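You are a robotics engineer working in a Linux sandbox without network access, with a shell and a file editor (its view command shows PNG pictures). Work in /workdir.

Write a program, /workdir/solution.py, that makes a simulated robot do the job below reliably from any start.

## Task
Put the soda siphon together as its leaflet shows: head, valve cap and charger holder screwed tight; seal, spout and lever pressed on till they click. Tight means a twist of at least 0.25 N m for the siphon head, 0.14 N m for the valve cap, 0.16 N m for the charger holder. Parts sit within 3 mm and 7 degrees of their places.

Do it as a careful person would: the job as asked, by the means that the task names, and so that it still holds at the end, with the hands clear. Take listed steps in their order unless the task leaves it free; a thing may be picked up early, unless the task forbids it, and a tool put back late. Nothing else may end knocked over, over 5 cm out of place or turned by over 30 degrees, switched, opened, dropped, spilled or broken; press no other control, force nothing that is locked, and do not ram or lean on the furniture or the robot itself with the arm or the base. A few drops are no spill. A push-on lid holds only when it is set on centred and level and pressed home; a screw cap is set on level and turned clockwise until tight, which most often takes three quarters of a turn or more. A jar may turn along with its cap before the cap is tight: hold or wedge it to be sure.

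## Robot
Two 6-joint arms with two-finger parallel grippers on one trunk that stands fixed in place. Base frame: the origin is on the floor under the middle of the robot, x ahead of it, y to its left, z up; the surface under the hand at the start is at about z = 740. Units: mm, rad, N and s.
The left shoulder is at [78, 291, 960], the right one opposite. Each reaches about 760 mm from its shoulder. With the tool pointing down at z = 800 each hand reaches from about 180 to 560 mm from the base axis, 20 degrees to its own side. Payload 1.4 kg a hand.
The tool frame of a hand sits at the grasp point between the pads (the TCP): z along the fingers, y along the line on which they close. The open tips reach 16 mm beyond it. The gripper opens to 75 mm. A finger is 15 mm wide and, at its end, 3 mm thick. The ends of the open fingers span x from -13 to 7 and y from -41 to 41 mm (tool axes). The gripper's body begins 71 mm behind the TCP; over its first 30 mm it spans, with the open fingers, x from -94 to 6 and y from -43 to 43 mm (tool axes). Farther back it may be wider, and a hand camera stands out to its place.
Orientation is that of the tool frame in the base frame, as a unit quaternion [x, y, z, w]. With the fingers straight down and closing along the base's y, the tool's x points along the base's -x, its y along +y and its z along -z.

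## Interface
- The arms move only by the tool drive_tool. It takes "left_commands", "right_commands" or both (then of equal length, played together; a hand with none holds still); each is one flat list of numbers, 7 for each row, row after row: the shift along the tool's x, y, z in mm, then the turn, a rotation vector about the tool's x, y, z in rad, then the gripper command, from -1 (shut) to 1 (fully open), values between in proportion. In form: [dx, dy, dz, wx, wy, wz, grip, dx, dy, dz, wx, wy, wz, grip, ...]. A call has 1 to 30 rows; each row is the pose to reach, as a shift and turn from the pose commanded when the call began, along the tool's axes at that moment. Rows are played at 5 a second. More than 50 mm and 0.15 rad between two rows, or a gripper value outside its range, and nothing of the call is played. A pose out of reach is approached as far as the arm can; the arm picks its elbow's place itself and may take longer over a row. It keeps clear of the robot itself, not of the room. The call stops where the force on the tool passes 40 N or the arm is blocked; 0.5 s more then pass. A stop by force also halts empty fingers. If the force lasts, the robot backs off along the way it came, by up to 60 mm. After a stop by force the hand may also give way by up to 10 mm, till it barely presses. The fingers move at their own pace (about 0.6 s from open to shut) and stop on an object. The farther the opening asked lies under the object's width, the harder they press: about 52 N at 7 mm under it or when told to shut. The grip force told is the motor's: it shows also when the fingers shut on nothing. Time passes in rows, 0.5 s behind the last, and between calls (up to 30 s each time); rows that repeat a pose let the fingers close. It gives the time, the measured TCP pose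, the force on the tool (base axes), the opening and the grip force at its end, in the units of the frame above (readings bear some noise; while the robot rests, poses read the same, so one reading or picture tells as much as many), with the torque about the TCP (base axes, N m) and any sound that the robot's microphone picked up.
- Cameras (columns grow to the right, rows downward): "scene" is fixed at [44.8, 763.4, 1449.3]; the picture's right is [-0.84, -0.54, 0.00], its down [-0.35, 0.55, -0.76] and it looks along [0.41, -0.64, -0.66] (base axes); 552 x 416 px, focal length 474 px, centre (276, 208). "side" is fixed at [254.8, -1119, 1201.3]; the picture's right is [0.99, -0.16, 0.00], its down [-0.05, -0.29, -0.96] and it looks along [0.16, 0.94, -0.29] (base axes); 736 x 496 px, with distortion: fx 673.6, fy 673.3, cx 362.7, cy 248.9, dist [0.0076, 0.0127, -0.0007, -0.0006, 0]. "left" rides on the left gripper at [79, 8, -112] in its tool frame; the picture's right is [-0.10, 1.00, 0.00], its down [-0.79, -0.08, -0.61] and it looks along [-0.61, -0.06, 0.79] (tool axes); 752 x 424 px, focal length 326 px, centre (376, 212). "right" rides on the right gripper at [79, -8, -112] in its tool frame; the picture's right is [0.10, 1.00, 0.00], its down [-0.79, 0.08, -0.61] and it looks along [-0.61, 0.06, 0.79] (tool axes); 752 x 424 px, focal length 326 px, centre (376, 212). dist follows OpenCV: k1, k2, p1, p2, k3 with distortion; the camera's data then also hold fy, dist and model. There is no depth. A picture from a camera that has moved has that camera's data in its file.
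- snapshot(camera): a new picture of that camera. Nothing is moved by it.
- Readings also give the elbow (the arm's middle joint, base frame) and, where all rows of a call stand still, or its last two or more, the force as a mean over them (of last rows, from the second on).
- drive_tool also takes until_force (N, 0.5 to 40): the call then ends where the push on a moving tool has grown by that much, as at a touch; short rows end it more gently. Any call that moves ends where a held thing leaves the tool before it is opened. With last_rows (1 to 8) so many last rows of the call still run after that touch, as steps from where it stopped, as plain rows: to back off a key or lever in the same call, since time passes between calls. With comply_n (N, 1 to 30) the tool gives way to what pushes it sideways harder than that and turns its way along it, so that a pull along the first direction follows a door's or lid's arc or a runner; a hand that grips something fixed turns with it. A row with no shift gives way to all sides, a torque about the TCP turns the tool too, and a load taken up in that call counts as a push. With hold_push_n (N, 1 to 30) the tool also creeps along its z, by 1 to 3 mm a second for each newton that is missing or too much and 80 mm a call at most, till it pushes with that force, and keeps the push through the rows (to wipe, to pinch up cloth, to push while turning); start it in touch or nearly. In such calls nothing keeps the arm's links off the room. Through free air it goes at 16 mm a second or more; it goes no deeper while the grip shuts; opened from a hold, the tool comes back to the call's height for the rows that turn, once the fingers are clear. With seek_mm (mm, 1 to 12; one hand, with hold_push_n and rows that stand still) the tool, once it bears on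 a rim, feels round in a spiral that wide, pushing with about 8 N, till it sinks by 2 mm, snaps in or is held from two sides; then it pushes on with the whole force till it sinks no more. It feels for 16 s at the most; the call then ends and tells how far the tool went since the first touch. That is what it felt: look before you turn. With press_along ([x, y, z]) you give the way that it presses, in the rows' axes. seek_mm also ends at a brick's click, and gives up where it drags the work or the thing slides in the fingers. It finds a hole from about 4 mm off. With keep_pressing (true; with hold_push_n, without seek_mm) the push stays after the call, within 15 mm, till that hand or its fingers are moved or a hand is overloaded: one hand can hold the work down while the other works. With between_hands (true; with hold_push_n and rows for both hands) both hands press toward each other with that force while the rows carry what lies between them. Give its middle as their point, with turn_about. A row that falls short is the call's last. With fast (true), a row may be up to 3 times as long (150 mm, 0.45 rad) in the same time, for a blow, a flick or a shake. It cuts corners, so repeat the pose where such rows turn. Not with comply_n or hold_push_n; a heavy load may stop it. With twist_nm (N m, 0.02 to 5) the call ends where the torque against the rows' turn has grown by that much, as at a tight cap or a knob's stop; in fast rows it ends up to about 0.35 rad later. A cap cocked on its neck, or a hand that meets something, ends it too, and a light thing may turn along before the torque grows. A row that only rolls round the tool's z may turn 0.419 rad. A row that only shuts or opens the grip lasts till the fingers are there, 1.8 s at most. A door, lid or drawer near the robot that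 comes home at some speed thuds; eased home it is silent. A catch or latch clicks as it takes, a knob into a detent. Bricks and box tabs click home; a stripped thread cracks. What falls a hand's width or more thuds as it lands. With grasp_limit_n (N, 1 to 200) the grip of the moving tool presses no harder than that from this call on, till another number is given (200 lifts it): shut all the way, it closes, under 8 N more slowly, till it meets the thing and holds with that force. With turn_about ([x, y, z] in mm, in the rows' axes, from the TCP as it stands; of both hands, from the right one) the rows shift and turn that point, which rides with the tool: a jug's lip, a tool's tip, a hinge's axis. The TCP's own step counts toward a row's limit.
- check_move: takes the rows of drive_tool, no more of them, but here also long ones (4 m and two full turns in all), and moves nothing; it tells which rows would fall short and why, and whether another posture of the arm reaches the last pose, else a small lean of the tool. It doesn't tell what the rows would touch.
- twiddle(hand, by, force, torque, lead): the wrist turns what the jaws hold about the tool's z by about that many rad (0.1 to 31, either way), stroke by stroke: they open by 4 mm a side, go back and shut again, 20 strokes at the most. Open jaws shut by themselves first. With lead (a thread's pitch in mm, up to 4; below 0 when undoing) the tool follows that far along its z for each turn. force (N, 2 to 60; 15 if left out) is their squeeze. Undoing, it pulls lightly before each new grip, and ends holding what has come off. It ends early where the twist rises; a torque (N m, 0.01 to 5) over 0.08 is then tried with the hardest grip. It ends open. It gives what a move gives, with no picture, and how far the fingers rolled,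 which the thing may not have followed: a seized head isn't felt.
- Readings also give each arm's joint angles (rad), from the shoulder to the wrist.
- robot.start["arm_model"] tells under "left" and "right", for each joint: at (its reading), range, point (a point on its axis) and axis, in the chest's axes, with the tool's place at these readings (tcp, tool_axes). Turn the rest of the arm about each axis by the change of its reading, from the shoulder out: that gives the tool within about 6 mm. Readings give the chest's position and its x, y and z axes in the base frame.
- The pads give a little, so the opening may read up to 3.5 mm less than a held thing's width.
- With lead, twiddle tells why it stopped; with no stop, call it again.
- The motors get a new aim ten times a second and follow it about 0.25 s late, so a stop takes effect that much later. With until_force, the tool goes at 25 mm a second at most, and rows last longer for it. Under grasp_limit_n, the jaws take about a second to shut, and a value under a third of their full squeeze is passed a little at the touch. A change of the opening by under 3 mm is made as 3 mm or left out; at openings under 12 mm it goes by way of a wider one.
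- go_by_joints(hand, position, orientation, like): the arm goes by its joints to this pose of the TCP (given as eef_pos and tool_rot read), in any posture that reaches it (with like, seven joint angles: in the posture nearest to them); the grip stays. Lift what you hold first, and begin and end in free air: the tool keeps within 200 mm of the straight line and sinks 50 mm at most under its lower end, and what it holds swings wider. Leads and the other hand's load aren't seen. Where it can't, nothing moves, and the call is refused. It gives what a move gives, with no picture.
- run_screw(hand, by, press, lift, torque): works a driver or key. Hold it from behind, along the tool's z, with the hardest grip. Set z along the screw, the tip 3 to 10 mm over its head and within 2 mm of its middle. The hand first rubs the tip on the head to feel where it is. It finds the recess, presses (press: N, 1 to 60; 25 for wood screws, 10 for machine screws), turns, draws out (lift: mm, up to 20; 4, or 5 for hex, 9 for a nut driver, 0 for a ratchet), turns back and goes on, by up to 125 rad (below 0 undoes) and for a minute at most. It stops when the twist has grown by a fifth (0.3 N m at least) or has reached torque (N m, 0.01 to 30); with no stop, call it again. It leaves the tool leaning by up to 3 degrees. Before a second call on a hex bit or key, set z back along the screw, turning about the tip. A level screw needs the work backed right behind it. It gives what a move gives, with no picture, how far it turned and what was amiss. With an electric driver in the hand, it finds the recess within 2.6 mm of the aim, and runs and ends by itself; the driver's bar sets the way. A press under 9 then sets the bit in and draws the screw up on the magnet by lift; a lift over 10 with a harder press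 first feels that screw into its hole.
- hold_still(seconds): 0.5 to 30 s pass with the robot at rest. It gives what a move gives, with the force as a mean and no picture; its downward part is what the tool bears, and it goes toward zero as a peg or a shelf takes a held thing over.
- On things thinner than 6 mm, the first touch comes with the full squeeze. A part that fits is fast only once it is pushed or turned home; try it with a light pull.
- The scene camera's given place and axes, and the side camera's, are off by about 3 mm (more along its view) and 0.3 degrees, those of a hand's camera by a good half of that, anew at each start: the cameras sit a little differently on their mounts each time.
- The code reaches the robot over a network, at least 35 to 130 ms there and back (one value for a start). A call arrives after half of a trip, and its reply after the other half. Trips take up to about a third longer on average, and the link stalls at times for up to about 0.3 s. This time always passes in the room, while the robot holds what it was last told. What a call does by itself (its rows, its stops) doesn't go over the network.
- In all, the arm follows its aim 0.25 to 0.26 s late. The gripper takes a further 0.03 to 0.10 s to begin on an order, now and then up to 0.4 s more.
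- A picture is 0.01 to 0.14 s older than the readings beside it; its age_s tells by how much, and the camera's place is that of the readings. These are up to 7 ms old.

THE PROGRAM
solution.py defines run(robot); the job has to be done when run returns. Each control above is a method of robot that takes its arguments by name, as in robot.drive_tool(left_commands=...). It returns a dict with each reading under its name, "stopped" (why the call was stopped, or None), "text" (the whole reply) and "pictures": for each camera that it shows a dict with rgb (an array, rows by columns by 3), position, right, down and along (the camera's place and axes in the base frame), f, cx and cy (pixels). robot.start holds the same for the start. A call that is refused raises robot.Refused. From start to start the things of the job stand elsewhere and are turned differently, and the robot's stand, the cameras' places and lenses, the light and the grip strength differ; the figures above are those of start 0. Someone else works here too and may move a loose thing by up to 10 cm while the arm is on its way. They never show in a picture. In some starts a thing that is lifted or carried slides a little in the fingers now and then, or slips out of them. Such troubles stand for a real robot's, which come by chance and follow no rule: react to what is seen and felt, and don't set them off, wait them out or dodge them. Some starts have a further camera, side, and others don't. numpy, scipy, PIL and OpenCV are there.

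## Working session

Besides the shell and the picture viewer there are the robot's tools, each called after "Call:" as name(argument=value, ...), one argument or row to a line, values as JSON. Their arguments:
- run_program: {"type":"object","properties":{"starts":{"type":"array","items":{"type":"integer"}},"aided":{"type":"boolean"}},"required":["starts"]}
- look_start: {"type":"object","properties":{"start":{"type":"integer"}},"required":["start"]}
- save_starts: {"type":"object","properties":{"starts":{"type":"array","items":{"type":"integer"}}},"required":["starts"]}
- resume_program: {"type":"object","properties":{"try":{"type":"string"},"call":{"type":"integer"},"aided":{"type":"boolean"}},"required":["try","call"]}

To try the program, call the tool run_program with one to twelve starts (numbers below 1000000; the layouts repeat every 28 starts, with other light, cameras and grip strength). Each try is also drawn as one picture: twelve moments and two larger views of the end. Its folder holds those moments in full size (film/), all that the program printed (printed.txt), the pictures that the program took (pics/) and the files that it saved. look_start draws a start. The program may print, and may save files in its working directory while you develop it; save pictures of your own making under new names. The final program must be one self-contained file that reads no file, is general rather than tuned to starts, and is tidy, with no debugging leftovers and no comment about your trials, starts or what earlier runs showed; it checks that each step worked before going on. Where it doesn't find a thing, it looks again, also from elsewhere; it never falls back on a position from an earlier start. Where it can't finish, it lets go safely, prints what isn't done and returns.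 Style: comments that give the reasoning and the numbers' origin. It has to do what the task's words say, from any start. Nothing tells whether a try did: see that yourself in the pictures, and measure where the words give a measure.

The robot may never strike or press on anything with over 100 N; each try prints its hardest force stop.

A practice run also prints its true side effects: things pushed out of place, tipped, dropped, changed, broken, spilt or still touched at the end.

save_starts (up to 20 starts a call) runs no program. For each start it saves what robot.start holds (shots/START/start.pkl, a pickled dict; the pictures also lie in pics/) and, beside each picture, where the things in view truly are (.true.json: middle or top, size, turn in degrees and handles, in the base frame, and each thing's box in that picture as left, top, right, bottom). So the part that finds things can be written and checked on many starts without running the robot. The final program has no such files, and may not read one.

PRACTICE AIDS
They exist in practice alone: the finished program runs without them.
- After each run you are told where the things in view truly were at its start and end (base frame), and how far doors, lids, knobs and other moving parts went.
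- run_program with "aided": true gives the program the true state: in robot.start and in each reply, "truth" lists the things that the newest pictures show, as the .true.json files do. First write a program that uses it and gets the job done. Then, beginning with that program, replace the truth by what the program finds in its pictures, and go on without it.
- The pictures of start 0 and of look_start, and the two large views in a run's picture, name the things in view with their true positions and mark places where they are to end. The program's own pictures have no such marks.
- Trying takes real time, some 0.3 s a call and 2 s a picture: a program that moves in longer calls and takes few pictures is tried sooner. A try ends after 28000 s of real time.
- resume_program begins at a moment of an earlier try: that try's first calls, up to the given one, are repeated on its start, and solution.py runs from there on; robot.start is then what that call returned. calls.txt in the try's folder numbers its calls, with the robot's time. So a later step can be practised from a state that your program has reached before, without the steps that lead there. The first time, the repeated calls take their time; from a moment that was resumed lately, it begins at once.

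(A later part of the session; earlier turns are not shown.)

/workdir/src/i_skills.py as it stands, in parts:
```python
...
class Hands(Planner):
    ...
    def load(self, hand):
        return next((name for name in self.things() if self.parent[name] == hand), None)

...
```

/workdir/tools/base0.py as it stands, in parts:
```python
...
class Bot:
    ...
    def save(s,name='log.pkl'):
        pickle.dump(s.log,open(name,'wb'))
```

```bash
cd /workdir && cat src/d_belief.py src/c_arm.py
```

```text
# ---------------------------------------------------------------------------
# What is known: one Kalman filter over the errors of both arms and the poses of all things
# ---------------------------------------------------------------------------

def sigmas(mm, degrees):
    """Six standard deviations of a twist, from one or three each for shift and turn."""
    return np.r_[np.broadcast_to(mm, 3), np.radians(np.broadcast_to(degrees, 3))]


# What error_terms leaves unexplained: about a millimetre, alike in postures within half a radian.
DRIFT, DRIFT_SPAN = sigmas(0.9, 0.2), 0.8


class Belief:
    """A tree of frames. Each hangs on a parent (None is the table) and has six error states, a twist in itself.

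    Every picture ties a camera to the things it shows, so the arms' errors are learnt as the job goes
    on, and the pose of a held part against its seat ends up far better known than either alone.
    """

    def __init__(self):
        self.parent, self.local, self.index = {}, {}, {}
        self.read, self.q, self.terms, self.errors = {}, {}, {}, {}
        self.P = np.zeros((0, 0))
        for hand in SIDE:
            count = error_terms(hand, JOINT_LOW).shape[1]
            self.errors[hand] = np.zeros(count)
            self.errors[hand][SAG_TERMS] = 2
            self.reserve(hand + " arm", np.eye(count))
            self.add(hand, hand + " arm", pose(), np.diag(DRIFT ** 2))
            self.add(hand + " eye", hand, camera_mount(hand), np.diag(sigmas(1.7, 0.2) ** 2))

    def reserve(self, name, spread):
        if name not in self.index:
            self.index[name] = slice(len(self.P), len(self.P) + len(spread))
            self.P = np.pad(self.P, (0, len(spread)))
        own = self.index[name]
        self.P[own, :] = self.P[:, own] = 0
        self.P[own, own] = spread

    def add(self, name, parent, local, spread):
        self.parent[name], self.local[name] = parent, local
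        self.reserve(name, spread)

    @contextlib.contextmanager
    def supposing(self, name, T):
        """Has a thing stand at another pose for a while, to reckon with."""
        start, self.local[name] = self.local[name], inv(self.pose(self.parent[name])) @ T
        try:
            yield
        finally:
            self.local[name] = start

    def things(self):
        return [name for name in self.parent if name in SHAPES]

    def root(self, name):
        """The hand that carries a thing, or the lowest thing of its stack."""
        while name not in SIDE and self.parent[name]:
            name = self.parent[name]
        return name

    def note(self, hand, T, q):
        """Takes in a reading of an arm."""
        if hand in self.q:
            keep, own = math.exp(-np.linalg.norm(q - self.q[hand]) / DRIFT_SPAN), self.index[hand]
            self.local[hand] = blend(pose(), self.local[hand], keep)
            self.P[own, :] *= keep
            self.P[:, own] *= keep
            self.P[own, own] += np.diag(DRIFT ** 2) * (1 - keep ** 2)
        self.read[hand], self.q[hand], self.terms[hand] = T, q, error_terms(hand, q)

    def corrected(self, hand, T, terms):
        shift_, turn_ = np.split(terms @ self.errors[hand], 2)
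        return nudge(T, np.r_[shift_ + np.cross(turn_, T[:3, 3]), turn_])

    def reading_for(self, hand, goal):
        """What the arm will read when its tool truly is at the goal."""
        T = goal
        for _ in range(3):
            true = self.corrected(hand, T, error_terms(hand, joints(hand, T))) @ self.local[hand]
            T = nudge(T, gap(true, goal))
        return T

    def posture(self, hand, T):
        """Nearly the joint angles for one true pose or many: only the two largest kinds of error are allowed for."""
        errors = self.errors[hand]
        return joints(hand, pose(-errors[6:9] * SHOULDER_ERROR[:3]) @ T) - errors[:6] * OFFSETS

    def pose(self, name):
        if name is None:
            return pose()
        if name.endswith(" arm"):
            hand = name.split()[0]
            return self.corrected(hand, self.read[hand], self.terms[hand])
        return self.pose(self.parent[name]) @ self.local[name]

    def jacobian(self, name):
        """From the error states to the frame's twist about the base origin."""
        J = np.zeros((6, len(self.P)))
        while name and not name.endswith(" arm"):
            J[:, self.index[name]] = adjoint(self.pose(name))
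            name = self.parent[name]
        if name:
            J[:, self.index[name]] = self.terms[name.split()[0]]
        return J

    def relative(self, name, other, frame=None):
        """From the error states to a frame's twist against another, told in the given frame or its own."""
        return adjoint(inv(self.pose(name) if frame is None else frame)) @ (self.jacobian(name) - self.jacobian(other))

    def spread(self, name, other, frame=None):
        H = self.relative(name, other, frame)
        return H @ self.P @ H.T

    def learn(self, H, information, pull):
        """Takes in a measurement of H times the errors, given as its information matrix and vector."""
        PH = self.P @ H.T
        gain = PH @ np.linalg.inv(np.eye(len(H)) + information @ H @ PH)
        self.P -= gain @ information @ PH.T
        self.P = (self.P + self.P.T) / 2
        change = gain @ pull
        for name in self.parent:
            self.local[name] = moved(self.local[name], change[self.index[name]])
        for hand in SIDE:
            self.errors[hand] += change[self.index[hand + " arm"]]

    def loosen(self, name, noise, frame=None):
        """Admits that a frame may have moved, by six sigmas told in the given frame or its own."""
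        A = np.eye(6) if frame is None else adjoint(inv(self.pose(name)) @ frame)
        self.P[self.index[name], self.index[name]] += A @ np.diag(noise ** 2) @ A.T

    def hang(self, name, parent, T, frame, kept, noise):
        """Hangs a thing on a new parent at pose T. Its errors along the kept axes of a frame stay, the others end."""
        rows = adjoint(inv(T) @ frame) @ np.diag(kept) @ self.relative(name, parent, frame)
        own, across = self.index[name], rows @ self.P
        itself = across @ rows.T
        self.P[own, :], self.P[:, own] = across, across.T
        self.P[own, own] = itself
        self.parent[name], self.local[name] = parent, inv(self.pose(parent)) @ T
        self.loosen(name, noise, frame)


# ---------------------------------------------------------------------------
# The arms. Link lengths and joint ranges are those of robot.start["arm_model"].
# ---------------------------------------------------------------------------

SIDE = {"left": 1, "right": -1}
OTHER = {"left": "right", "right": "left"}
UPPER_ARM, FOREARM, FOREARM_BEND, WRIST = 264.0, math.hypot(245, 60), math.atan2(60, 245), 74.0
WRIST_TO_TCP = np.array([44.0, 0.0, 166.3])
JOINT_LOW = np.array([-2.583, -1.536, 0.035, -1.536, 0.035, -2.059])
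JOINT_HIGH = np.array([3.019, 2.059, 3.054, 1.536, 3.107, 2.059])
DOWN = np.diag([-1.0, 1.0, -1.0, 1.0])  # fingers straight down, camera on the robot's side
OPEN = 75.0


def shoulder(hand):
    return np.array([60.0, 300.0 * SIDE[hand], 960.0])


def chain(hand, q):
    """The tool's pose, and a point and the axis of each joint."""
    side = SIDE[hand]
    q1, q2, q3, q4, q5, q6 = np.degrees(q)
    one = pose(shoulder(hand)) @ turn("z", -side * q1)
    two = one @ shift(x=20) @ turn("y", q2)
    three = two @ shift(z=UPPER_ARM) @ turn("y", q3 - 90)
    four = three @ shift(245, 0, 60) @ turn("y", q4 - 90)
    five = four @ shift(z=-WRIST) @ turn("x", side * (q5 - 90))
    points = np.array([T[:3, 3] for T in (one, two, three, four, five, five)])
    axes = np.array([-side * UP, one[:3, 1], one[:3, 1], one[:3, 1], side * four[:3, 0], side * five[:3, 2]])
    return five @ turn("z", side * q6) @ DOWN @ pose(WRIST_TO_TCP), points, axes


def joints(hand, T):
    """The joint angles for a tool pose, or for an array of them. Out of reach, the elbow passes its limit."""
    side = SIDE[hand]
    x, y, z = np.moveaxis(T[..., :3, 3] - T[..., :3, :3] @ WRIST_TO_TCP - shoulder(hand), -1, 0)
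    bearing = np.arctan2(y, x)
    c, s, M = np.cos(bearing), np.sin(bearing), np.moveaxis(T @ DOWN, (-2, -1), (0, 1))
    ahead, across = c * M[0] + s * M[1], c * M[1] - s * M[0]
    pitch, lean = np.arctan2(ahead[2], M[2, 2]), np.arcsin(np.clip(-across[2], -1, 1))
    out, up = np.hypot(x, y) - 20 + WRIST * np.sin(pitch), z + WRIST * np.cos(pitch)
    cosine = (out ** 2 + up ** 2 - UPPER_ARM ** 2 - FOREARM ** 2) / (2 * UPPER_ARM * FOREARM)
    elbow = np.arccos(np.clip(cosine, -1, 1)) - 2 * np.maximum(cosine - 1, 0)
    q2 = np.arctan2(out, up) - np.arctan2(FOREARM * np.sin(elbow), UPPER_ARM + FOREARM * np.cos(elbow))
    q3 = elbow + FOREARM_BEND
    return np.stack([-side * bearing, q2, q3, pitch - q2 - q3 + np.pi, np.pi / 2 + side * lean,
                     side * np.arctan2(across[0], across[1])], axis=-1)


def outreach(q):
    """How far the wrist is from the first joint's axis, near which the arm would have to swing round."""
    _, q2, q3, q4, _, _ = np.moveaxis(q, -1, 0)
    return 20 + UPPER_ARM * np.sin(q2) + FOREARM * np.sin(q2 + q3 - FOREARM_BEND) + WRIST * np.sin(q2 + q3 + q4)


def leeway(q):
    """How far (rad) a posture is from a joint's limit, the straight arm or the first axis; below zero beyond."""
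    return np.min([np.minimum(q - JOINT_LOW, JOINT_HIGH - q).min(axis=-1), (q[..., 2] - FOREARM_BEND) / 2,
                   (outreach(q) - 85) / 200], axis=0)


# N m per rad by which each joint is commanded beyond where it stands, measured by pressing on the table.
# The two large joints are set lower than that, for what the links give besides.
STIFFNESS = np.array([400, 260, 220, 14, 12.5, 9])


def leading(hand, T, force):
    """The pose to command so that the fingertips, held at T, push with a force."""
    if not force.any():
        return T
    q = joints(hand, T)
    _, points, axes = chain(hand, q)
    return chain(hand, q + np.cross(axes, apply(T, (0, 0, 12)) - points) @ force / 1000 / STIFFNESS)[0]


# One sigma of each joint's offset (rad), and of the shoulder's place (mm) and tilt (rad).
OFFSETS, SHOULDER_ERROR = np.array([0.01, 0.012, 0.02, 0.03, 0.03, 0.03]), np.array([7, 2, 2, 0.003, 0.01, 0.003])
# The joints give under the gripper's weight by about so many rad for each 100 mm of its lever, give or take half.
SAG, SAG_TERMS = np.array([0, 0.0025, 0.003, 0.012, 0.012, 0.012]), slice(30, 36)


def error_terms(hand, q):
    """The ways in which the tool may truly lie off its reading: twists about the base origin, one sigma each.

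    The sizes come from comparing pictures with readings in many postures: every joint has an offset
    of 1 to 2 degrees and a smaller share that grows with its angle, the wrist sags under the
    gripper, and the shoulder may sit up to a centimetre off.
    """
    T, points, axes = chain(hand, q)
    spins = np.hstack([np.cross(points, axes), axes])
    swung = q - (0, 0.5, 1.5, 0.8, 1.57, 0)
    weight = np.cross(apply(T, (-30, 0, -100)) - points, -UP) / 100
    sag = (weight * axes).sum(axis=1)
    factors = [OFFSETS, 0.008 * np.sin(swung), 0.008 * (1 - np.cos(swung)), 0.002 * np.sin(2 * swung),
               sag * SAG / 2]
    terms = [spins * f[:, None] for f in factors]
    terms.insert(1, adjoint(pose(shoulder(hand))).T * SHOULDER_ERROR[:, None])
    terms.append(adjoint(T).T * np.array([1, 1, 1, 0.002, 0.002, 0.002])[:, None])
    return np.vstack(terms).T


def camera_mount(hand):
    """Where the hand's camera sits in the tool frame, from the task."""
    s = SIDE[hand]
    right, along = unit(np.array([-0.0965 * s, 0.9953, 0.0008 * s])), unit(np.array([-0.6096, -0.0598 * s, 0.7905]))
    down = unit(np.cross(along, right))
    return pose((79.3, 8 * s, -112.2), np.c_[np.cross(down, along), down, along])


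# A finger's sections as (z, x of its back, thickness), measured in pictures; its front lies at x = 6.
FINGER_SECTIONS = [(16, -3.4, 1.9), (8.8, -11.7, 3.8), (-12.3, -26.6, 7.5), (-38, -43.9, 18.3), (-54, -64, 25),
                   (-71, -94, 25)]


def finger_blocks(side):
    def section(z, back, thick):
        return [(6, 0, z), (6, side * thick, z), (back, 0, z), (back, side * min(thick, 3), z)]
    return [Block(ROBOT, section(*a) + section(*b)) for a, b in zip(FINGER_SECTIONS, FINGER_SECTIONS[1:])]


def palm_solids(hand):
    """The gripper's body, its motors, and the camera on its stalk, as the other hand's camera shows them."""
    return [box(ROBOT, (-100, 8), (-48, 48), (-92, -68)), ring(ROBOT, 0, 31, -200, -92, (-44, 0, 0)),
            box(ROBOT, (-14, 75), (-12, 12), (-130, -120)),
            Block(ROBOT, apply(camera_mount(hand), box(ROBOT, (-15, 15), (-15, 15), (-28, -1)).corners))]


FINGERS = {side: Shape(*finger_blocks(side), step=3) for side in (-1, 1)}
FINGERTIPS = {side: Shape(*finger_blocks(side)[:3]) for side in (-1, 1)}
PALMS = {hand: Shape(*palm_solids(hand), step=10) for hand in SIDE}

# The plate that carries the arms, the mast and the shoulders, as check_move feels them.
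TRUNK = Shape(box(ROBOT, (-20, 150), (-460, 460), (780, 848)), box(ROBOT, (-20, 45), (-70, 70), (848, 1400)),
              *[ring(ROBOT, 0, 50, 848, 1000, shoulder(hand) * (1, 1, 0)) for hand in SIDE], step=14)
TRUNK_TREE = cKDTree(TRUNK.skin)


def gripper(hand, T, opening):
    """The (shape, pose) bodies of a hand."""
    return [(FINGERS[side], T @ shift(y=side * opening / 2)) for side in (-1, 1)] + [(PALMS[hand], T)]


def limbs(hand, q):
    """Middles and radii of balls that cover the forearm, the wrist and the motor that stands out from it."""
    _, points, axes = chain(hand, q)
    return (np.vstack([np.linspace(points[2], points[3], 7), points[4] + np.outer((0, 40, 75), SIDE[hand] * axes[4])]),
            np.r_[np.linspace(75, 42, 7), 40, 42, 44])
```

```bash
cd /workdir && grep -n -E 'heard: thud' runs/049_start2971/log.txt | cut -c1-100; grep -E 'look.*(cha|CHARGER)|^>> (mount|pick|set_down|seek|turn)|^!!' runs/049_start2971/log.txt | sed -E 's/ sd \[.*//; s/ rel .*//' | cut -c1-110 | awk '/look/{ s=($0 ~ /MISSED.*(cha|CHAR)/) ? "M" : ""; printf "%s%s ", $1, s; next} {print ""; print}' | grep -v '^$' | head -70
```

```text
1011:  #841 1520.0 drive l n3 [ 0.  0.  0.  0.  0.  0. -1.] {'grasp_limit_n': 4} -> [309.5, 179.9, 7
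>> pick bottle
>> set_down bottle
>> mount collar
>> pick collar
>> mount sleeve
>> pick sleeve
>> mount riser
>> pick riser
>> mount gasket
>> pick gasket
!! pick the gasket isn't where it was
!! mount the gasket isn't where it was
>> seek gasket
>> mount gasket
>> pick gasket
>> mount head
>> pick head
>> mount piston
>> pick piston
>> mount spring
>> pick spring
!! pick the spring isn't where it was
!! mount the spring isn't where it was
>> seek spring
>> mount spring
>> pick spring
>> mount cap
>> pick cap
>> mount spout
>> pick spout
>> mount seal
>> pick seal
!! pick the seal isn't where it was
!! mount the seal isn't where it was
>> seek seal
>> mount seal
>> pick seal
>> mount charger
>> pick charger
#977M 
!! pick the charger isn't where it was
!! mount the charger isn't where it was
>> seek charger
!! seek the charger is nowhere to be seen
!! recover the charger is nowhere to be seen
>> seek charger
!! seek the charger is nowhere to be seen
!! recover the charger is nowhere to be seen
>> seek bottle
>> seek charger
!! seek the charger is nowhere to be seen
!! recover the charger is nowhere to be seen
>> seek charger
!! seek the charger is nowhere to be seen
!! recover the charger is nowhere to be seen
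>> seek charger
!! seek the charger is nowhere to be seen
!! recover the charger is nowhere to be seen
>> seek bottle
>> seek charger
!! seek the charger is nowhere to be seen
!! recover the charger is nowhere to be seen
>> seek charger
!! seek the charger is nowhere to be seen
!! recover the charger is nowhere to be seen
>> seek charger
!! seek the charger is nowhere to be seen
!! recover the charger is nowhere to be seen
>> seek bottle
>> seek charger
```

```bash
cd /workdir && sed -n 987,1030p runs/049_start2971/log.txt | sed -E 's/ +/ /g; s/\[ /[/g; s/ drive//; s/ sd \[.*//' | cut -c1-190; grep -n -E '^>> pick spring' runs/049_start2971/log.txt; python - <<'E'
import pickle,glob,numpy as np
np.set_printoptions(precision=1,suppress=True)
last=None
for f in sorted(glob.glob('/workdir/runs/049_start2971/o0*.pkl')):
    d=pickle.load(open(f,'rb'))
    if 'charger' in d[2]:
        p=d[2]['charger']; k=(tuple(p[:3,3].round()),d[4].get('charger'))
        if k!=last and (last is None or np.linalg.norm(np.subtract(k[0],last[0]))>2 or k[1]!=last[1]): print(f[-8:-4],p[:3,3],p[:3,2],k[1]); last=k
E
```

```text
>> mount seal
>> orient seal
>> pick seal
 #820 1483.3 r n3 [0. -0. -30. 0. 0. 0. 1.] -> [309.2, 148.8, 969.9] F [2.4, 4.0, 0.1] M [0.02, -0.01, 0.07] w 75.0 0.1 
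 #821 1487.3 r n17 [209.53 102.05 -17.9 -0.26 0.29 0.69 1. ] -> [449.4, -40.3, 971.5] F [-0.1, 1.9, -2.1] M [-0.01, -0.07, -0.02] w 75.0 0.1 
 #822 1491.0 r n16 [298.14 82.57 -121.87 -0.17 0.55 1.45 1. ] -> [396.4, -368.3, 996.9] F [3.8, -0.9, 1.4] M [-0.05, 0.0, 0.02] w 75.0 0.2 
 #823 1494.8 r n16 [93.37 -50.71 -51.2 -0.01 0.18 0.72 1. ] -> [304.4, -435.3, 1028.3] F [0.2, 0.6, -1.5] M [-0.04, -0.02, 0.02] w 75.0 0.0 
 #824 1496.2 l n3 [0. 0. 0. 0. 0. 0. -0.12] -> [363.1, 230.5, 998.4] F [2.1, -1.1, 0.8] M [-0.01, 0.0, 0.0] w 33.0 0.1 
 #825 1498.9 l n3 [-2.18 3.48 -29.64 -0.01 -0.01 0. -0.12] -> [364.3, 234.8, 1028.0] F [-2.1, -0.4, -2.1] M [0.02, -0.01, 0.03] w 33.0 0.0 
 #826 1500.1 l n3 [-30.11 28.51 -27.49 -0.11 -0.07 0.02 -0.12] -> [397.7, 221.8, 1062.7] F [3.5, 0.3, 3.0] M [-0.01, 0.04, -0.09] w 33.0 0.1 
 #827 1502.0 l n7 [-42.3 -70.78 63.2 0. 0.27 -0.28 -0.12] -> [357.5, 145.2, 1004.7] F [-3.0, 2.3, -1.8] M [-0.03, 0.03, -0.06] w 33.0 0.0 
 #828 1504.2 l n8 [2.54 -82.21 145.83 0.18 0.14 -0.36 -0.12] -> [303.8, 103.5, 854.0] F [0.5, -0.3, 0.8] M [0.08, 0.0, -0.06] w 33.0 0.0 
 #829 1506.2 l n7 [39.35 69.89 45.61 -0.13 0.08 0.36 -0.12] -> [304.0, 181.1, 805.4] F [0.2, -0.6, 1.0] M [0.0, 0.04, 0.06] w 33.0 0.0 
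 #830 1507.2 l n2 [-1.16 2.03 -0.9 -0.01 -0. 0.01 -0.12] -> [305.7, 181.8, 805.2] F [-1.9, 0.6, -0.1] M [0.02, 0.05, 0.03] w 33.0 0.1 
 #831 look l seen SEAL 
 #832 1509.1 l n4 [1.42 0.81 26.26 0. -0. 0.01 -0.12] -> [304.2, 186.1, 780.4] F [-0.5, -0.9, 1.4] M [0.02, 0.03, 0.02] w 33.0 0.2 
 #833 look l seen SEAL 
 #834 1511.1 l n5 [1.58 0.3 19.08 0. 0. 0. -0.12] -> [300.9, 192.2, 763.9] F [-0.4, -0.4, 3.9] M [-0.05, 0.03, 0.03] w 33.0 0.1 
 #835 1512.3 l n3 [-2.57 -0.31 1.59 0. 0. 0. -0.12] -> [300.7, 191.5, 763.5] F [-1.2, 1.7, 6.8] M [-0.11, 0.01, 0.04] w 33.0 0.1 
 #836 1513.3 l n2 [-2.14 0.13 1.27 0. 0. 0. -0.12] -> [299.7, 193.4, 763.0] F [-1.1, 2.5, 7.5] M [-0.14, 0.03, -0.01] w 33.0 0.0 
 #837 1514.5 l n3 [-4.11 -0.13 0.58 0. 0. 0. -0.12] -> [300.0, 193.0, 762.7] F [-1.8, 2.6, 9.7] M [-0.22, 0.09, 0.01] w 32.7 0.0 
 #838 1515.7 l n3 [-3.66 -0.2 0.42 0. 0. 0. -0.12] -> [300.2, 191.7, 762.9] F [-1.3, 4.7, 9.7] M [-0.15, 0.15, -0.03] w 32.7 0.0 
 #839 1516.7 l n2 [-2.76 0.25 0.83 0. 0. 0. -0.12] -> [301.0, 190.3, 762.6] F [-1.5, 3.9, 11.1] M [-0.18, 0.13, -0.03] w 32.7 0.2 
 #840 1517.6 l n2 [-1.01 0.28 0.66 0. 0. 0. -0.12] -> [301.3, 190.3, 762.6] F [-2.3, 3.1, 10.5] M [-0.12, 0.15, -0.04] w 32.7 0.1 
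 #841 1520.0 l n3 [0. 0. 0. 0. 0. 0. -1.] {'grasp_limit_n': 4} -> [309.5, 179.9, 755.7] F [-0.3, 0.0, 4.5] M [-0.01, -0.09, -0.03] w 0.9 2.1 ['heard: thud']
!! pick the seal isn't where it was
!! mount the seal isn't where it was
>> back_off
 #842 1521.4 l n3 [0. 0. 0. 0. 0. 0. -0.79] -> [310.5, 179.6, 755.5] F [-2.6, 1.2, 4.0] M [-0.05, -0.05, -0.01] w 7.5 0.1 
 #843 1523.0 l n5 [-1.28 -0.28 -45.19 -0. -0. -0. -0.79] -> [316.6, 171.8, 796.7] F [0.8, 0.0, -2.0] M [0.04, -0.02, -0.05] w 7.5 0.1 
>> recover
>> seek seal
>> inspect seal
 #844 1525.0 l n4 [-0.97 -0.22 -35.11 -0. -0. -0. -0.79] -> [318.9, 166.6, 831.5] F [0.9, 0.0, -2.5] M [0.05, -0.04, -0.03] w 7.5 0.0 
 #845 1526.6 l n3 [0. 0. 0. 0. 0. 0. 1.] -> [318.4, 165.9, 832.2] F [0.8, -0.2, 0.5] M [-0.01, 0.0, 0.02] w 74.7 0.0 
 #846 1530.9 l n16 [-1.71 -42.38 -8.48 -0.95 0.06 0.35 1. ] -> [284.4, 140.8, 839.3] F [1.0, -2.5, -1.4] M [-0.03, 0.06, -0.01] w 74.7 0.2 
 #847 1532.2 l n3 [-0.28 1.18 29.27 -0.01 -0. 0. 1. ] -> [305.4, 152.2, 823.9] F [-0.2, 2.2, 2.5] M [0.01, 0.01, -0.02] w 74.7 0.1 
 #848 look l seen 
 #849 1536.1 l n11 [29.62 10.93 11.57 0.13 -0.53 0.01 1. ] -> [312.1, 184.1, 834.0] F [1.8, -2.4, -1.9] M [0.01, 0.01, 0.01] w 74.7 0.0 
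 #850 look l seen hol lev 
CHECKPOINT 850_mount_seal 850
>> mount seal
>> orient seal
>> pick seal
565:>> pick spring
599:>> pick spring
0038 [311.8 115.3 740. ] [0. 0. 1.] None
0165 [310.3 114.4 740. ] [0. 0. 1.] None
0260 [308.4 113.5 740. ] [0. 0. 1.] None
0977 [308.9 112.5 740. ] [0. 0. 1.] False
0984 [308.8 112.5 740. ] [0. 0. 1.] None
```

```bash
cd /workdir && sed -n 565,620p runs/049_start2971/log.txt | sed -E 's/ +/ /g; s/\[ /[/g; s/ drive//; s/ sd \[.*//; s/ M \[[^]]*\]//; s/n([0-9]+) \[[^]]*\]/n\1/' | cut -c1-130; cat > tools/grid.py <<'E'
import sys,glob,os
from PIL import Image, ImageDraw
run=glob.glob(f'/workdir/runs/{sys.argv[1]}*')[0]; ns=[int(n) for n in sys.argv[2:]]
W=Image.new('RGB',(1504,424*((len(ns)+1)//2)))
for k,n in enumerate(ns):
    im=Image.open(f'{run}/o{n:04d}.jpg').resize((752,424)); ImageDraw.Draw(im).text((5,5),str(n),fill=(255,255,0)); W.paste(im,(k%2*752,k//2*424))
if os.path.exists('/workdir/view/a.png'): os.remove('/workdir/view/a.png')
W.save('/workdir/view/a.png')
E
```

```text
>> pick spring
 #464 848.2 l n12 -> [328.3, 369.7, 1018.7] F [-4.0, -1.3, -3.4] w 10.5 0.0 
 #465 851.0 l n11 -> [309.6, 431.6, 1031.8] F [1.5, -0.2, 1.3] w 10.5 0.0 
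 #466 854.6 r n14 -> [312.1, 120.1, 880.9] F [1.0, 2.8, 1.2] w 75.0 0.1 
 #467 857.8 r n13 -> [315.2, 50.2, 836.6] F [-1.0, -0.2, 0.6] w 75.0 0.0 
 #468 858.9 r n3 -> [316.8, 56.1, 806.3] F [-0.3, -0.2, 1.7] w 75.0 0.0 
 #469 860.0 r n2 -> [317.0, 56.0, 805.5] F [-3.0, -3.4, 0.7] w 75.0 0.1 
 #470 look r seen SPRING 
 #471 862.0 r n3 -> [317.3, 56.9, 804.9] F [-1.7, -3.4, 0.9] w 24.9 0.0 
 #472 863.4 r n4 -> [321.9, 59.2, 778.8] F [-3.1, -5.0, 1.1] w 24.9 0.1 
 #473 look r seen SPRING 
 #474 865.4 r n5 -> [325.0, 61.2, 760.5] F [-3.7, -4.0, 1.3] w 24.9 0.1 
 #475 867.6 r n3 {'grasp_limit_n': 10} -> [326.6, 61.0, 760.0] F [0.8, 4.0, 1.0] w 0.0 28.4 
!! pick the spring isn't where it was
!! mount the spring isn't where it was
>> back_off
 #476 869.0 r n3 -> [326.1, 61.5, 760.0] F [-0.7, -0.9, 0.9] w 6.0 0.0 
 #477 870.6 r n5 -> [322.4, 53.7, 801.7] F [2.5, 3.8, -0.9] w 6.0 0.2 
>> recover
>> seek spring
>> inspect spring
 #478 874.1 r n14 -> [430.7, -235.1, 938.7] F [4.1, -0.2, 0.1] w 6.0 0.1 
 #479 877.5 r n14 -> [303.8, -434.3, 1029.9] F [2.1, 0.1, -0.5] w 6.0 0.1 
 #480 879.6 l n3 -> [309.6, 431.6, 1031.7] F [2.0, 0.4, 1.0] w 74.7 0.1 
 #481 885.3 l n21 -> [296.6, 6.3, 1028.6] F [-1.6, 3.8, -2.6] w 74.7 0.0 
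 #482 887.9 l n10 -> [299.8, 32.5, 817.1] F [-1.9, 1.6, 0.8] w 74.7 0.0 
 #483 look l seen hol sea cap 
 #484 890.7 l n4 -> [299.5, 31.9, 875.2] F [0.5, -0.3, -2.0] w 74.7 0.0 
 #485 895.0 l n18 -> [289.7, 59.8, 849.9] F [2.1, -4.0, -1.4] w 74.7 0.0 
 #486 899.0 l n17 -> [303.4, 77.5, 867.8] F [0.5, -0.7, -2.2] w 74.7 0.1 
 #487 look l seen hol cap lev 
CHECKPOINT 487_mount_spring 487
>> mount spring
>> orient spring
>> pick spring
 #488 907.8 l n21 -> [323.8, 57.0, 869.9] F [0.5, -0.1, -0.2] w 74.7 0.0 
 #489 909.2 l n4 -> [322.4, 57.6, 808.5] F [-0.5, -0.6, 2.0] w 74.7 0.1 
 #490 910.2 l n2 -> [322.9, 57.4, 808.1] F [-0.6, -0.1, -0.5] w 74.7 0.2 
 #491 look l seen lev SPRING 
 #492 912.0 l n3 -> [323.4, 56.6, 808.5] F [-0.8, 1.2, 1.7] w 25.2 0.1 
 #493 913.4 l n4 -> [317.7, 49.9, 783.5] F [-0.5, 0.3, 2.1] w 25.2 0.1 
 #494 look l seen lev SPRING 
 #495 915.5 l n5 -> [312.5, 43.8, 764.7] F [0.9, -0.3, 1.1] w 25.2 0.0 
 #496 916.4 l n2 -> [312.4, 44.9, 764.8] F [2.1, -1.3, -0.2] w 25.2 0.1 
 #497 918.6 l n3 {'grasp_limit_n': 10} -> [312.6, 45.0, 764.7] F [0.1, 0.3, -1.0] w 11.4 7.4 
 #498 920.4 l n6 -> [312.3, 45.5, 788.4] F [-0.1, 0.9, -2.7] w 11.4 7.8 
 #499 look l seen lev SPRING | spring rel [-39.23 -215.43 -194.21 -0.48 -0.74]
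>> carry spring
 #500 923.8 l n7 -> [328.8, 65.0, 913.3] F [0.2, -1.3, -2.0] w 11.4 6.7 
 #501 926.8 l n12 -> [364.2, 179.6, 991.6] F [2.1, -1.0, 0.8] w 11.4 7.8 
 #502 929.8 l n12 -> [345.8, 269.6, 1052.7] F [-0.5, -0.9, -1.7] w 11.4 6.7 
 #503 931.0 l n3 -> [353.0, 262.0, 1024.8] F [0.2, 0.4, 1.6] w 11.4 7.4 
>> watch left 42.27590917550992
 #504 933.1 r n3 -> [303.0, -434.2, 1030.4] F [1.1, -0.1, 0.2] w 75.0 0.1 
 #505 937.2 r n17 -> [472.4, -153.0, 985.8] F [-3.1, -0.2, -0.9] w 75.0 0.0 
 #506 941.1 r n17 -> [342.5, 188.7, 974.9] F [0.0, -0.1, 0.8] w 75.0 0.0 
```

```bash
cd /workdir && python tools/grid.py 049_start2971 470 473 483 487 831 833
```

```text
(no output)
```

View /workdir/view/a.png

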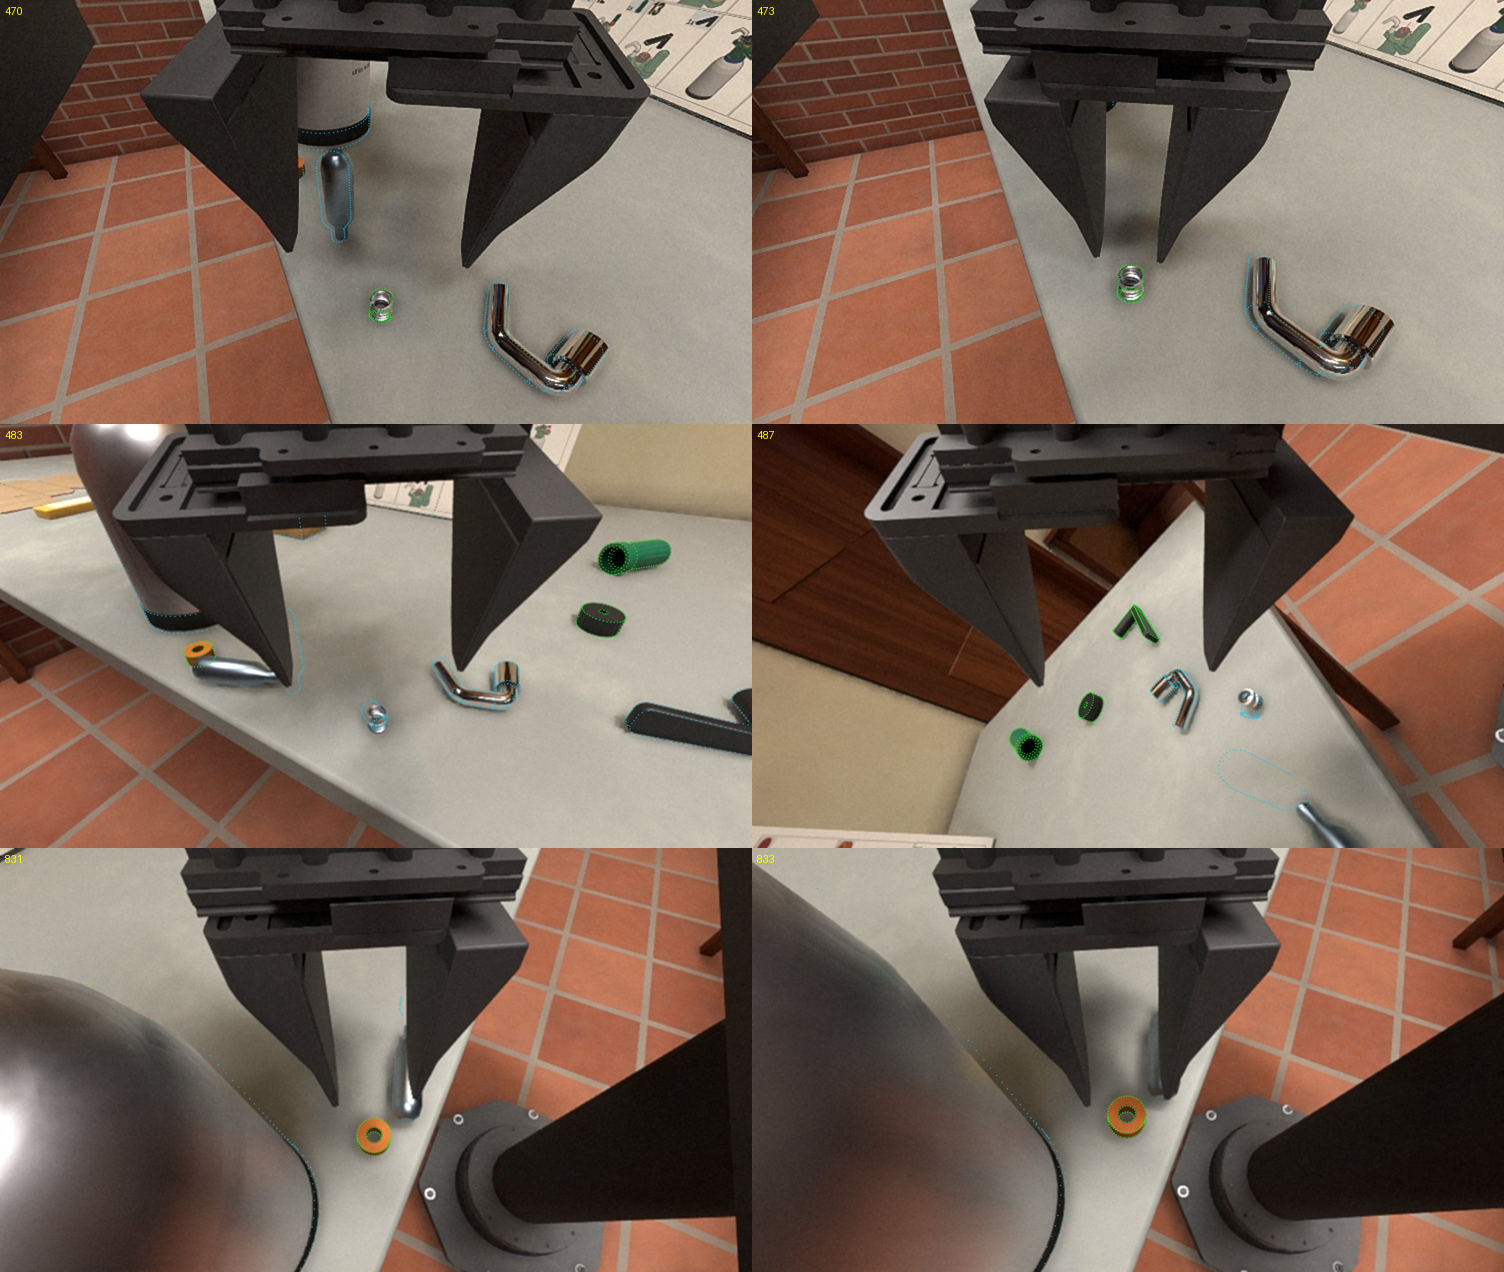

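```bash
cd /workdir && cat src/f_sight.py
```

```text
# ---------------------------------------------------------------------------
# Finding things on the table and following them
# ---------------------------------------------------------------------------

# The colour that leads to each thing (None: any small patch of edges). Things are sought in this order,
# the unmistakable ones first, so that they are accounted for when the plain ones are sought.
CUES = {"head": GREEN, "collar": BLUE, "gasket": RED, "block": WOOD, "riser": YELLOW, "holder": GREEN,
        "bottle": None, "seal": ORANGE, "cap": BLACK, "lever": BLACK, "piston": BRASS, "sleeve": None,
        "charger": SLATE, "spout": None, "spring": None}
PLAIN = {"bottle", "sleeve", "charger", "spout", "spring"}
CELL = 10
PLACES = np.mgrid[150:801:CELL, -600:601:CELL].transpose(1, 2, 0)  # a grid over the table


def depth_within(mask):
    """How far each of the places lies inside a patch of them."""
    return CELL * (cv2.distanceTransform(np.uint8(mask), cv2.DIST_L2, 5) - 0.5)


def level_frame(name, T):
    """The base's axes at a thing's middle."""
    return pose(apply(T, SHAPES[name].middle))


def resting_spread(name, T, mm, degrees):
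    """The spread of a thing that may have slid and turned on the table."""
    flat = abs(T[2, 2]) > 0.99
    A = adjoint(inv(T) @ level_frame(name, T))
    return A @ np.diag(sigmas((mm, mm, 0.05 if flat else 0.25), (*[0.05 if flat else 0.5] * 2, degrees)) ** 2) @ A.T


class Sight(Belief):
    def __init__(self):
        super().__init__()
        self.opening = dict.fromkeys(SIDE, OPEN)
        self.whites = {hand: [] for hand in SIDE}
        self.strayed = set(CUES)  # things that haven't been found yet, or weren't where they should be
        self.support = {}  # how well the pictures bore out each find
        # For each of the places: how far it is from the table's edge, and whether nothing unknown lies on it.
        self.inland, self.vacant = np.full(PLACES.shape[:2], 99, np.float32), None

    def placed(self):
        return [name for name in self.things() if self.root(name) not in self.strayed and name not in self.strayed]

    def bodies(self, *but):
        return ([(SHAPES[name], self.pose(name)) for name in self.placed() if name not in but]
                + [body for hand in SIDE if hand not in but for body in gripper(hand, self.pose(hand), self.opening[hand])])

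    def state(self):
        return {hand: (self.read[hand], self.q[hand], self.opening[hand]) for hand in SIDE}

    def restore(self, state):
        for hand, (T, q, self.opening[hand]) in state.items():
            self.note(hand, T, q)

    def develop(self, hand, data):
        """A picture with the state of the arms it was taken in."""
        picture = Picture(data, self.pose(hand + " eye"))
        picture.hand, picture.state = hand, self.state()
        uv = np.mgrid[4:picture.size[0]:12, 4:picture.size[1]:12].reshape(2, -1).T
        # The table is the bright, nearly grey surface within reach.
        rgb, far = picture.smooth[uv[:, 1], uv[:, 0]], np.linalg.norm(picture.on_plane(uv, TABLE)[:, :2], axis=1)
        grey = rgb[(far < 720) & (rgb.min(axis=1) > 0.7 * rgb.max(axis=1)) & (rgb.max(axis=1) > 100)]
        if len(grey) > 150 or not self.whites[hand]:
            self.whites[hand].append(np.median(grey if len(grey) else rgb, axis=0))
        picture.balance(np.median(self.whites[hand], axis=0))
        return picture

    def recall(self, picture):
        """Goes back to the moment of a picture; gives the name of its camera."""
        self.restore(picture.state)
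        picture.T = self.pose(picture.hand + " eye")
        return picture.hand + " eye"

    def see_fingers(self, picture):
        """Learns how the camera sits on its hand."""
        for side in (-1, 1):
            eye, hand = self.recall(picture), picture.hand
            T = self.pose(hand) @ shift(y=side * self.opening[hand] / 2)
            H = self.relative(hand, eye, T)
            fit = Fit(picture, FINGERTIPS[side], T, H @ self.P @ H.T, [])
            if fit.edges > 0.6:
                self.learn(H, fit.information / 4, fit.pull / 4)

    def unsettle(self, name, share=1.0):
        """Admits that a thing may have moved a little: slid or swung between the pads, or slid on the table."""
        root = self.root(name)
        if root in SIDE:
            self.loosen(name, share * sigmas((1, 0.15, 1), (0.8, 2, 0.8)), self.pose(root) @ shift(z=10))
        else:
            self.loosen(root, share * sigmas((1, 1, 0), (0, 0, 1)), level_frame(root, self.pose(root)))

    def match(self, picture, name, slack=0.0):
        """Fits a thing to a picture, with so many mm more doubt than is known of."""
        T, H = self.pose(name), self.relative(name, self.recall(picture))
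        A = adjoint(pose(SHAPES[name].middle))
        spread = H @ self.P @ H.T + A @ np.diag(sigmas(slack, slack / 3) ** 2) @ A.T
        fit = Fit(picture, SHAPES[name], T, spread, self.bodies(name))
        fit.visible = fit.outline.shown > 0.25 or len(fit.outline) >= 30
        # In the hand's shadow a colour may be lost, and the edges alone have to convince.
        coloured = fit.colour > 0.2 or not fit.tinted or name in PLAIN
        fit.good = fit.edges > (0.5 if coloured else 0.68) and fit.visible and fit.off @ fit.off < 30
        return fit, H

    def see(self, picture, wanted, others=True):
        """Learns from the things in a picture. Tells of each in view whether it was where it should be.

        Plain things are easily mistaken, so they count only if they are wanted; those get a wider search too.
        """
        seen = {}
        for name in [name for name in CUES if name in self.placed() and (name in wanted or (others and name not in PLAIN))]:
            fit, H = self.match(picture, name)
            if name in wanted and fit.edges < 0.75 and fit.visible:
                wide, _ = self.match(picture, name, 4.0)
                if wide.good and wide.edges > fit.edges + 0.1:
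                    self.loosen(picture.hand, sigmas(3, 0.5))
                    self.unsettle(name, 3)
                    fit, H = self.match(picture, name)
            if fit.good and (name in wanted or self.parent[name] or fit.outline.shown > 0.5):
                self.learn(H, fit.information, fit.pull)
                seen[name] = True
            elif fit.outline.shown > 0.6 and len(fit.outline) >= 16:
                seen[name] = False
        return seen

    def unexplained(self, picture, mask, name, margin=0):
        """A mask at half size, less what lies out of reach, on other things or within a margin of them."""
        v, u = np.nonzero(mask[::2, ::2])
        x, y, _ = picture.on_plane(2 * np.c_[u, v], TABLE + 10).T
        # A tall thing at the end of the arms' reach hides the table some way beyond.
        u, v = (a[(x > 130) & (np.hypot(x - 60, np.abs(y) - 300) < 830) & (np.abs(y) < 720)] for a in (u, v))
        free = np.isinf(cast(self.bodies(name), picture.eye, picture.rays(2 * np.c_[u, v]))[0])
        masks = np.zeros((2, *mask[::2, ::2].shape), np.uint8)
        masks[free.astype(int), v, u] = 1
        return masks[1] & ~cv2.dilate(masks[0], np.ones((2 * margin + 1,) * 2))

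    def patches(self, picture, name):
        """The places of patches of a thing's colour and size on bare table, each with how far off it may be."""
        shape, cue, leads = SHAPES[name], CUES[name], []
        if name == "bottle":  # it mirrors the room, but is large enough to be tried everywhere
            places = PLACES[8::5, ::5].reshape(-1, 2)
            return [(at, 15) for at in places[picture.inside(picture.project(np.insert(places, 2, TABLE + 90, axis=1)))]]
        mask = self.unexplained(picture, picture.colours[cue] if cue else picture.steep, name)
        _, _, boxes, middles = cv2.connectedComponentsWithStats(cv2.dilate(mask, np.ones((2, 2), np.uint8)))
        for (left, top, width, height, area), uv in zip(boxes[1:], 2 * middles[1:] - 1):
            around = picture.bare[max(2 * top - 8, 0):2 * (top + height) + 6, max(2 * left - 8, 0):2 * (left + width) + 6]
            rim = np.r_[around[0], around[-1], around[:, 0], around[:, -1]].mean()
            at = picture.on_plane(uv[None], TABLE + min(shape.middle[2], 15))[0]
            across = 2 * math.hypot(width, height) * np.linalg.norm(at - picture.eye) / picture.focus
            if area >= 7 and rim > 0.3 and 0.6 * shape.radius < across < 4.5 * shape.radius + 10:
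                leads.append((at[:2], 0.35 * shape.radius + 2))
        return leads

    def on_table(self, points, margin):
        return sample(self.inland, ((points[None, :, :2] - PLACES[0, 0]) / CELL)[..., ::-1])[0] > margin

    def clutter(self, picture, name):
        """Like patches, but the 15 places on the table that have the most edges which nothing accounts for."""
        sharp = picture.steep & (cv2.morphologyEx(picture.smooth[..., 1], cv2.MORPH_GRADIENT, np.ones((3, 3))) > 12)
        v, u = np.nonzero(self.unexplained(picture, sharp, name, 3))
        size = np.clip(SHAPES[name].radius, 15, 40)
        points = picture.on_plane(2 * np.c_[np.r_[u, 0], np.r_[v, 0]], TABLE + 5)
        cells, counts = np.unique(np.round(points[self.on_table(points, 15), :2] / size), axis=0, return_counts=True)
        return [(size * at, 0.45 * size) for at in cells[np.argsort(-counts)[:min(np.sum(counts > 4), 15)]]]

    def guesses(self, picture, name, leads):
        """The poses of a thing that one picture suggests."""
        self.recall(picture)
        shape, others = SHAPES[name], self.bodies(name)
        starts = [(9, self.pose(name), 5)] if self.parent.get(name, name) is None else []  # it may not have moved
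        for (at, doubt), tilt in itertools.product(leads(picture, name), RESTS[name]):
            tried = []
            for degrees in [0] if name in ROUND and tilt % 180 == 0 else range(0, 360, 10 if shape.radius > 60 else 20):
                T = resting(name, tilt, *at, degrees)
                outline = Outline(picture, shape, T, others if shape.radius > 90 else [])
                if len(outline) >= 8 and outline.shown > 0.4:
                    reach = int(2 * doubt * picture.focus / np.linalg.norm(T[:3, 3] - picture.eye))
                    tried.append((sum(agreement(picture, outline, outline.uv, min(reach, 70))).max(), T, doubt))
            starts += sorted(tried, key=lambda entry: -entry[0])[:2 if tilt == RESTS[name][0] else 1]
        fits = [Fit(picture, shape, T, resting_spread(name, T, doubt, 7), others)
                for score, T, doubt in sorted(starts, key=lambda entry: -entry[0])[:20] if score > 0.2]
        fits = [fit for fit in fits if fit.outline.shown > 0.4]
        return [fit.T for fit in sorted(fits, key=lambda fit: -self.evidence(name, fit))[:2] if self.evidence(name, fit) > 0]

    def evidence(self, name, fit):
        """How much a fit speaks for (above zero) or against a thing being there.

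        A true fit finds 65 to 95 % of its edges, one on print or on another thing 50 to 65 %. It also has its
        colour and bare table beside it, though less surely: black and metal shine, and things stand close.
        """
        if len(fit.outline) < 8:
            return 0.0
        crowded = 0 if name == "bottle" else max(0.55 - fit.apart(), 0)
        tint = np.interp(fit.colour, (0, 0.25, 0.45, 1), (-0.4, -0.1, 0, 0.2)) if fit.tinted else 0
        return max(fit.edges - 0.55 - crowded / 2 + tint, -0.25) * fit.outline.shown

    def find(self, pictures, names=CUES, near=None):
        """Seeks strayed things in some pictures, or just near a spot in them, and keeps each one's best guess."""
        now = self.state()
        for name in [name for name in names if name in self.strayed and name not in self.parent.values()]:
            self.support[name], found, first = self.likeliest(name, pictures, near)
            if found is not None:
                self.add(name, None, found, resting_spread(name, found, 12, 4))
                self.strayed.remove(name)
                for picture in sorted(pictures, key=lambda picture: picture is not first):
                    self.see(picture, [name], False)
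        self.restore(now)

    def likeliest(self, name, pictures, near):
        """The evidence for the best guess at a thing's pose, that guess or None, and the picture it came from."""
        best, found, first = 0.1, None, None
        taken = cKDTree(np.vstack([apply(T, shape.skin) for shape, T in self.bodies()]))
        for leads, source in itertools.product((self.patches, self.clutter), pictures):
            if best > (1 if leads == self.patches else 0.4):
                break
            for T in self.guesses(source, name, leads):
                middle = apply(T, SHAPES[name].middle)
                if ((found is not None and np.abs(gap(T, found) / sigmas(3, 5)).max() < 1)
                        or (near is not None and math.dist(near[:2], middle[:2]) > 140)
                        or taken.query(middle)[0] < 8 or not self.on_table(middle[None], 0)):
                    continue
                spread, total = resting_spread(name, T, 3, 3) + self.spread(self.recall(source), None, T), 0
                for picture in pictures:
                    doubt = spread + self.spread(self.recall(picture), None, T)
                    total += self.evidence(name, Fit(picture, SHAPES[name], T, doubt, self.bodies()))
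                # A part is nearly always in its usual rest.
                total *= 1 if abs(T[2, 2] - math.cos(math.radians(RESTS[name][0]))) < 0.3 else 0.75
                if total > best:
                    best, found, first = total, T, source
        return best, found, first

    def find_siphon(self, pictures):
        """Finds the bottle with the parts on it up to 10 cm from its last place, turned any way: roughly, then closely."""
        now, last, found = self.state(), self.pose("bottle"), []
        parts = [name for name in self.things() if self.root(name) == "bottle"]
        siphon = Assembly([(SHAPES[name], inv(last) @ self.pose(name)) for name in parts])
        for T in [last, *(pose(aside) @ last for aside in 75 * spins(60)[:, :3, 0])]:
            for step, doubt in ((45, 25), (15, 6)):
                fits = np.array([[Fit(picture, siphon, start, self.spread(self.recall(picture), None, start)
                                      + resting_spread("bottle", start, doubt, 6), self.bodies()) for picture in pictures]
                                 for start in T @ spins(step if "head" in parts else 360)])
                scores = np.array([[fit.edges * fit.colour * fit.outline.shown for fit in row] for row in fits])
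                best = scores.sum(axis=1).argmax()
                T = fits[best, scores[best].argmax()].T
                T = resting("bottle", 0, *T[:2, 3], heading(T[:3, 0]))
            found.append((scores[best].max(), T))
            if found[-1][0] > 0.25:
                break
        score, T = max(found, key=lambda entry: entry[0])
        if score > 0.15:
            self.add("bottle", None, T, resting_spread("bottle", T, 5, 4))
            self.strayed.remove("bottle")
            for picture in pictures:
                self.see(picture, {"bottle", "head"} & set(parts))
        self.restore(now)

    def find_swing(self, name, pictures):
        """Finds which way a part points that is loose on its pin. A mere fit would be content with its socket."""
        start, swings, scores = self.local[name], np.arange(-48, 49, 6), []
        self.loosen(name, sigmas(0.1, (1.5, 1.5, 3)))
        for degrees in swings:
            self.local[name] = start @ turn("z", degrees)
            fits = [self.match(picture, name)[0] for picture in pictures]
            # Seen from the side, all swings look much alike, and their scores differ by 15 edge points by chance.
            scores.append(sum((fit.edges - 0.55) * len(fit.outline) for fit in fits) - 15 * (degrees != 0) - abs(degrees) / 8)
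        self.local[name] = start @ turn("z", swings[np.argmax(scores)])

    def find_spring(self, pictures):
        """Whether the spring shows in its tower, or on the tower's rim.

        Seen from above, the empty bore and the rim are black or brassy, with next to no blue in them. The coils
        are grey, and fill 40 % or more of the bore.
        """
        shares = []
        for radii, height in (((3.5, 4.5, 5.3), 61.3), ((8, 9, 10), 62)):
            points, grey = apply(self.pose("head"), np.vstack([r * spins(10)[:, :3, 0] for r in radii]) + height * UP), []
            for picture in pictures:
                self.recall(picture)
                uv, rays = picture.project(points), unit(points - picture.eye)
                free = cast(self.bodies("spring"), picture.eye, rays)[0] > np.linalg.norm(points - picture.eye, axis=1) - 1.5
                red, _, blue = (sample(picture.smooth, uv[None])[0] / picture.white).T
                grey.extend(((blue > 0.08) & (blue > 0.45 * red))[free & picture.inside(uv) & (rays[:, 2] < -0.42)])
            shares.append(sum(grey) / max(len(grey), 30))
        self.add("spring", "head", shift(z=62), np.diag(sigmas(1, 1) ** 2))
        fit = max((self.match(picture, "spring", 3)[0] for picture in pictures), key=lambda fit: fit.edges * fit.good)
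        on_rim = fit.good and fit.edges > 0.68 and not shares[0] > 0.25 > shares[1]
        self.local["spring"] = inv(self.pose("head")) @ fit.T if on_rim else shift(z=47.5)
        return on_rim or shares[0] > 0.25

    def find_leaflet(self, pictures):
        """Stands the leaflet where the pictures agree best on the print that it bears."""
        now, inks, best = self.state(), [], -np.inf
        for picture in pictures:
            self.recall(picture)
            uv = np.mgrid[0:picture.size[1]:4, 0:picture.size[0]:4][::-1]
            depth, _ = cast(self.bodies("leaflet"), picture.eye, picture.rays(uv.reshape(2, -1).T))
            hidden = cv2.dilate(np.uint8(np.isfinite(depth)).reshape(uv.shape[1:]), np.ones((5, 5)))
            hidden[[0, -1]] = hidden[:, [0, -1]] = 1  # what lies outside a picture has no vote
            fine, broad = (cv2.GaussianBlur(picture.smooth[..., 1], (0, 0), blur)[::4, ::4] for blur in (3, 8))
            inks.append(np.clip(20 * (broad - fine) / (broad + 30), -1, 1) * (hidden == 0))
        self.restore(now)
        # Each slanting plane is tried as a long strip, in which the sheet is the best run of 28 columns.
        up, along = np.mgrid[0:1:20j, -720:721:15]
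        for degrees, far in itertools.product(range(-60, 61, 2), range(450, 900, 8)):
            points = apply(turn("z", degrees), np.dstack([far + 134 * up, along, TABLE + 265 * up]))
            ink = np.array([sample(image, picture.project(points) / 4) for picture, image in zip(pictures, inks)])
            pairs = (ink.sum(axis=0) ** 2 - (ink ** 2).sum(axis=0)) / np.maximum(np.count_nonzero(ink, axis=0), 1)
            votes = np.convolve(pairs.sum(axis=0), np.ones(28), "same") * (np.abs(points[0, :, 1]) < 500)
            if votes.max() > best:
                best, T = votes.max(), turn("z", degrees) @ shift(far, along[0, votes.argmax()] - 7, TABLE)
        self.add("leaflet", None, T, np.zeros((6, 6)))

    def find_table(self, pictures):
        """Takes the table for the hull of the largest pale patch. The floor is red, but for its thin joints."""
        now, votes = self.state(), np.zeros(PLACES.shape[:2])
        for picture in pictures:
            self.recall(picture)
            uv = picture.project(np.insert(PLACES, 2, TABLE, axis=2))
            free = np.isinf(cast(self.bodies(), picture.eye, picture.rays(uv.reshape(-1, 2)))[0]).reshape(votes.shape)
            votes += (free & picture.inside(uv)) * (sample(picture.pale.astype(np.float32), uv) - 0.5)
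        self.restore(now)
        pale, other = (cv2.morphologyEx(np.uint8(mask), cv2.MORPH_OPEN, np.ones((3, 3))) for mask in (votes > 0, votes < 0))
        _, labels, sizes, _ = cv2.connectedComponentsWithStats(pale)
        hull = cv2.convexHull(cv2.findNonZero(np.uint8(labels == 1 + sizes[1:, -1].argmax())))
        table = cv2.fillConvexPoly(np.zeros_like(pale), hull, 1)
        self.inland, self.vacant = depth_within(table), table > other
```

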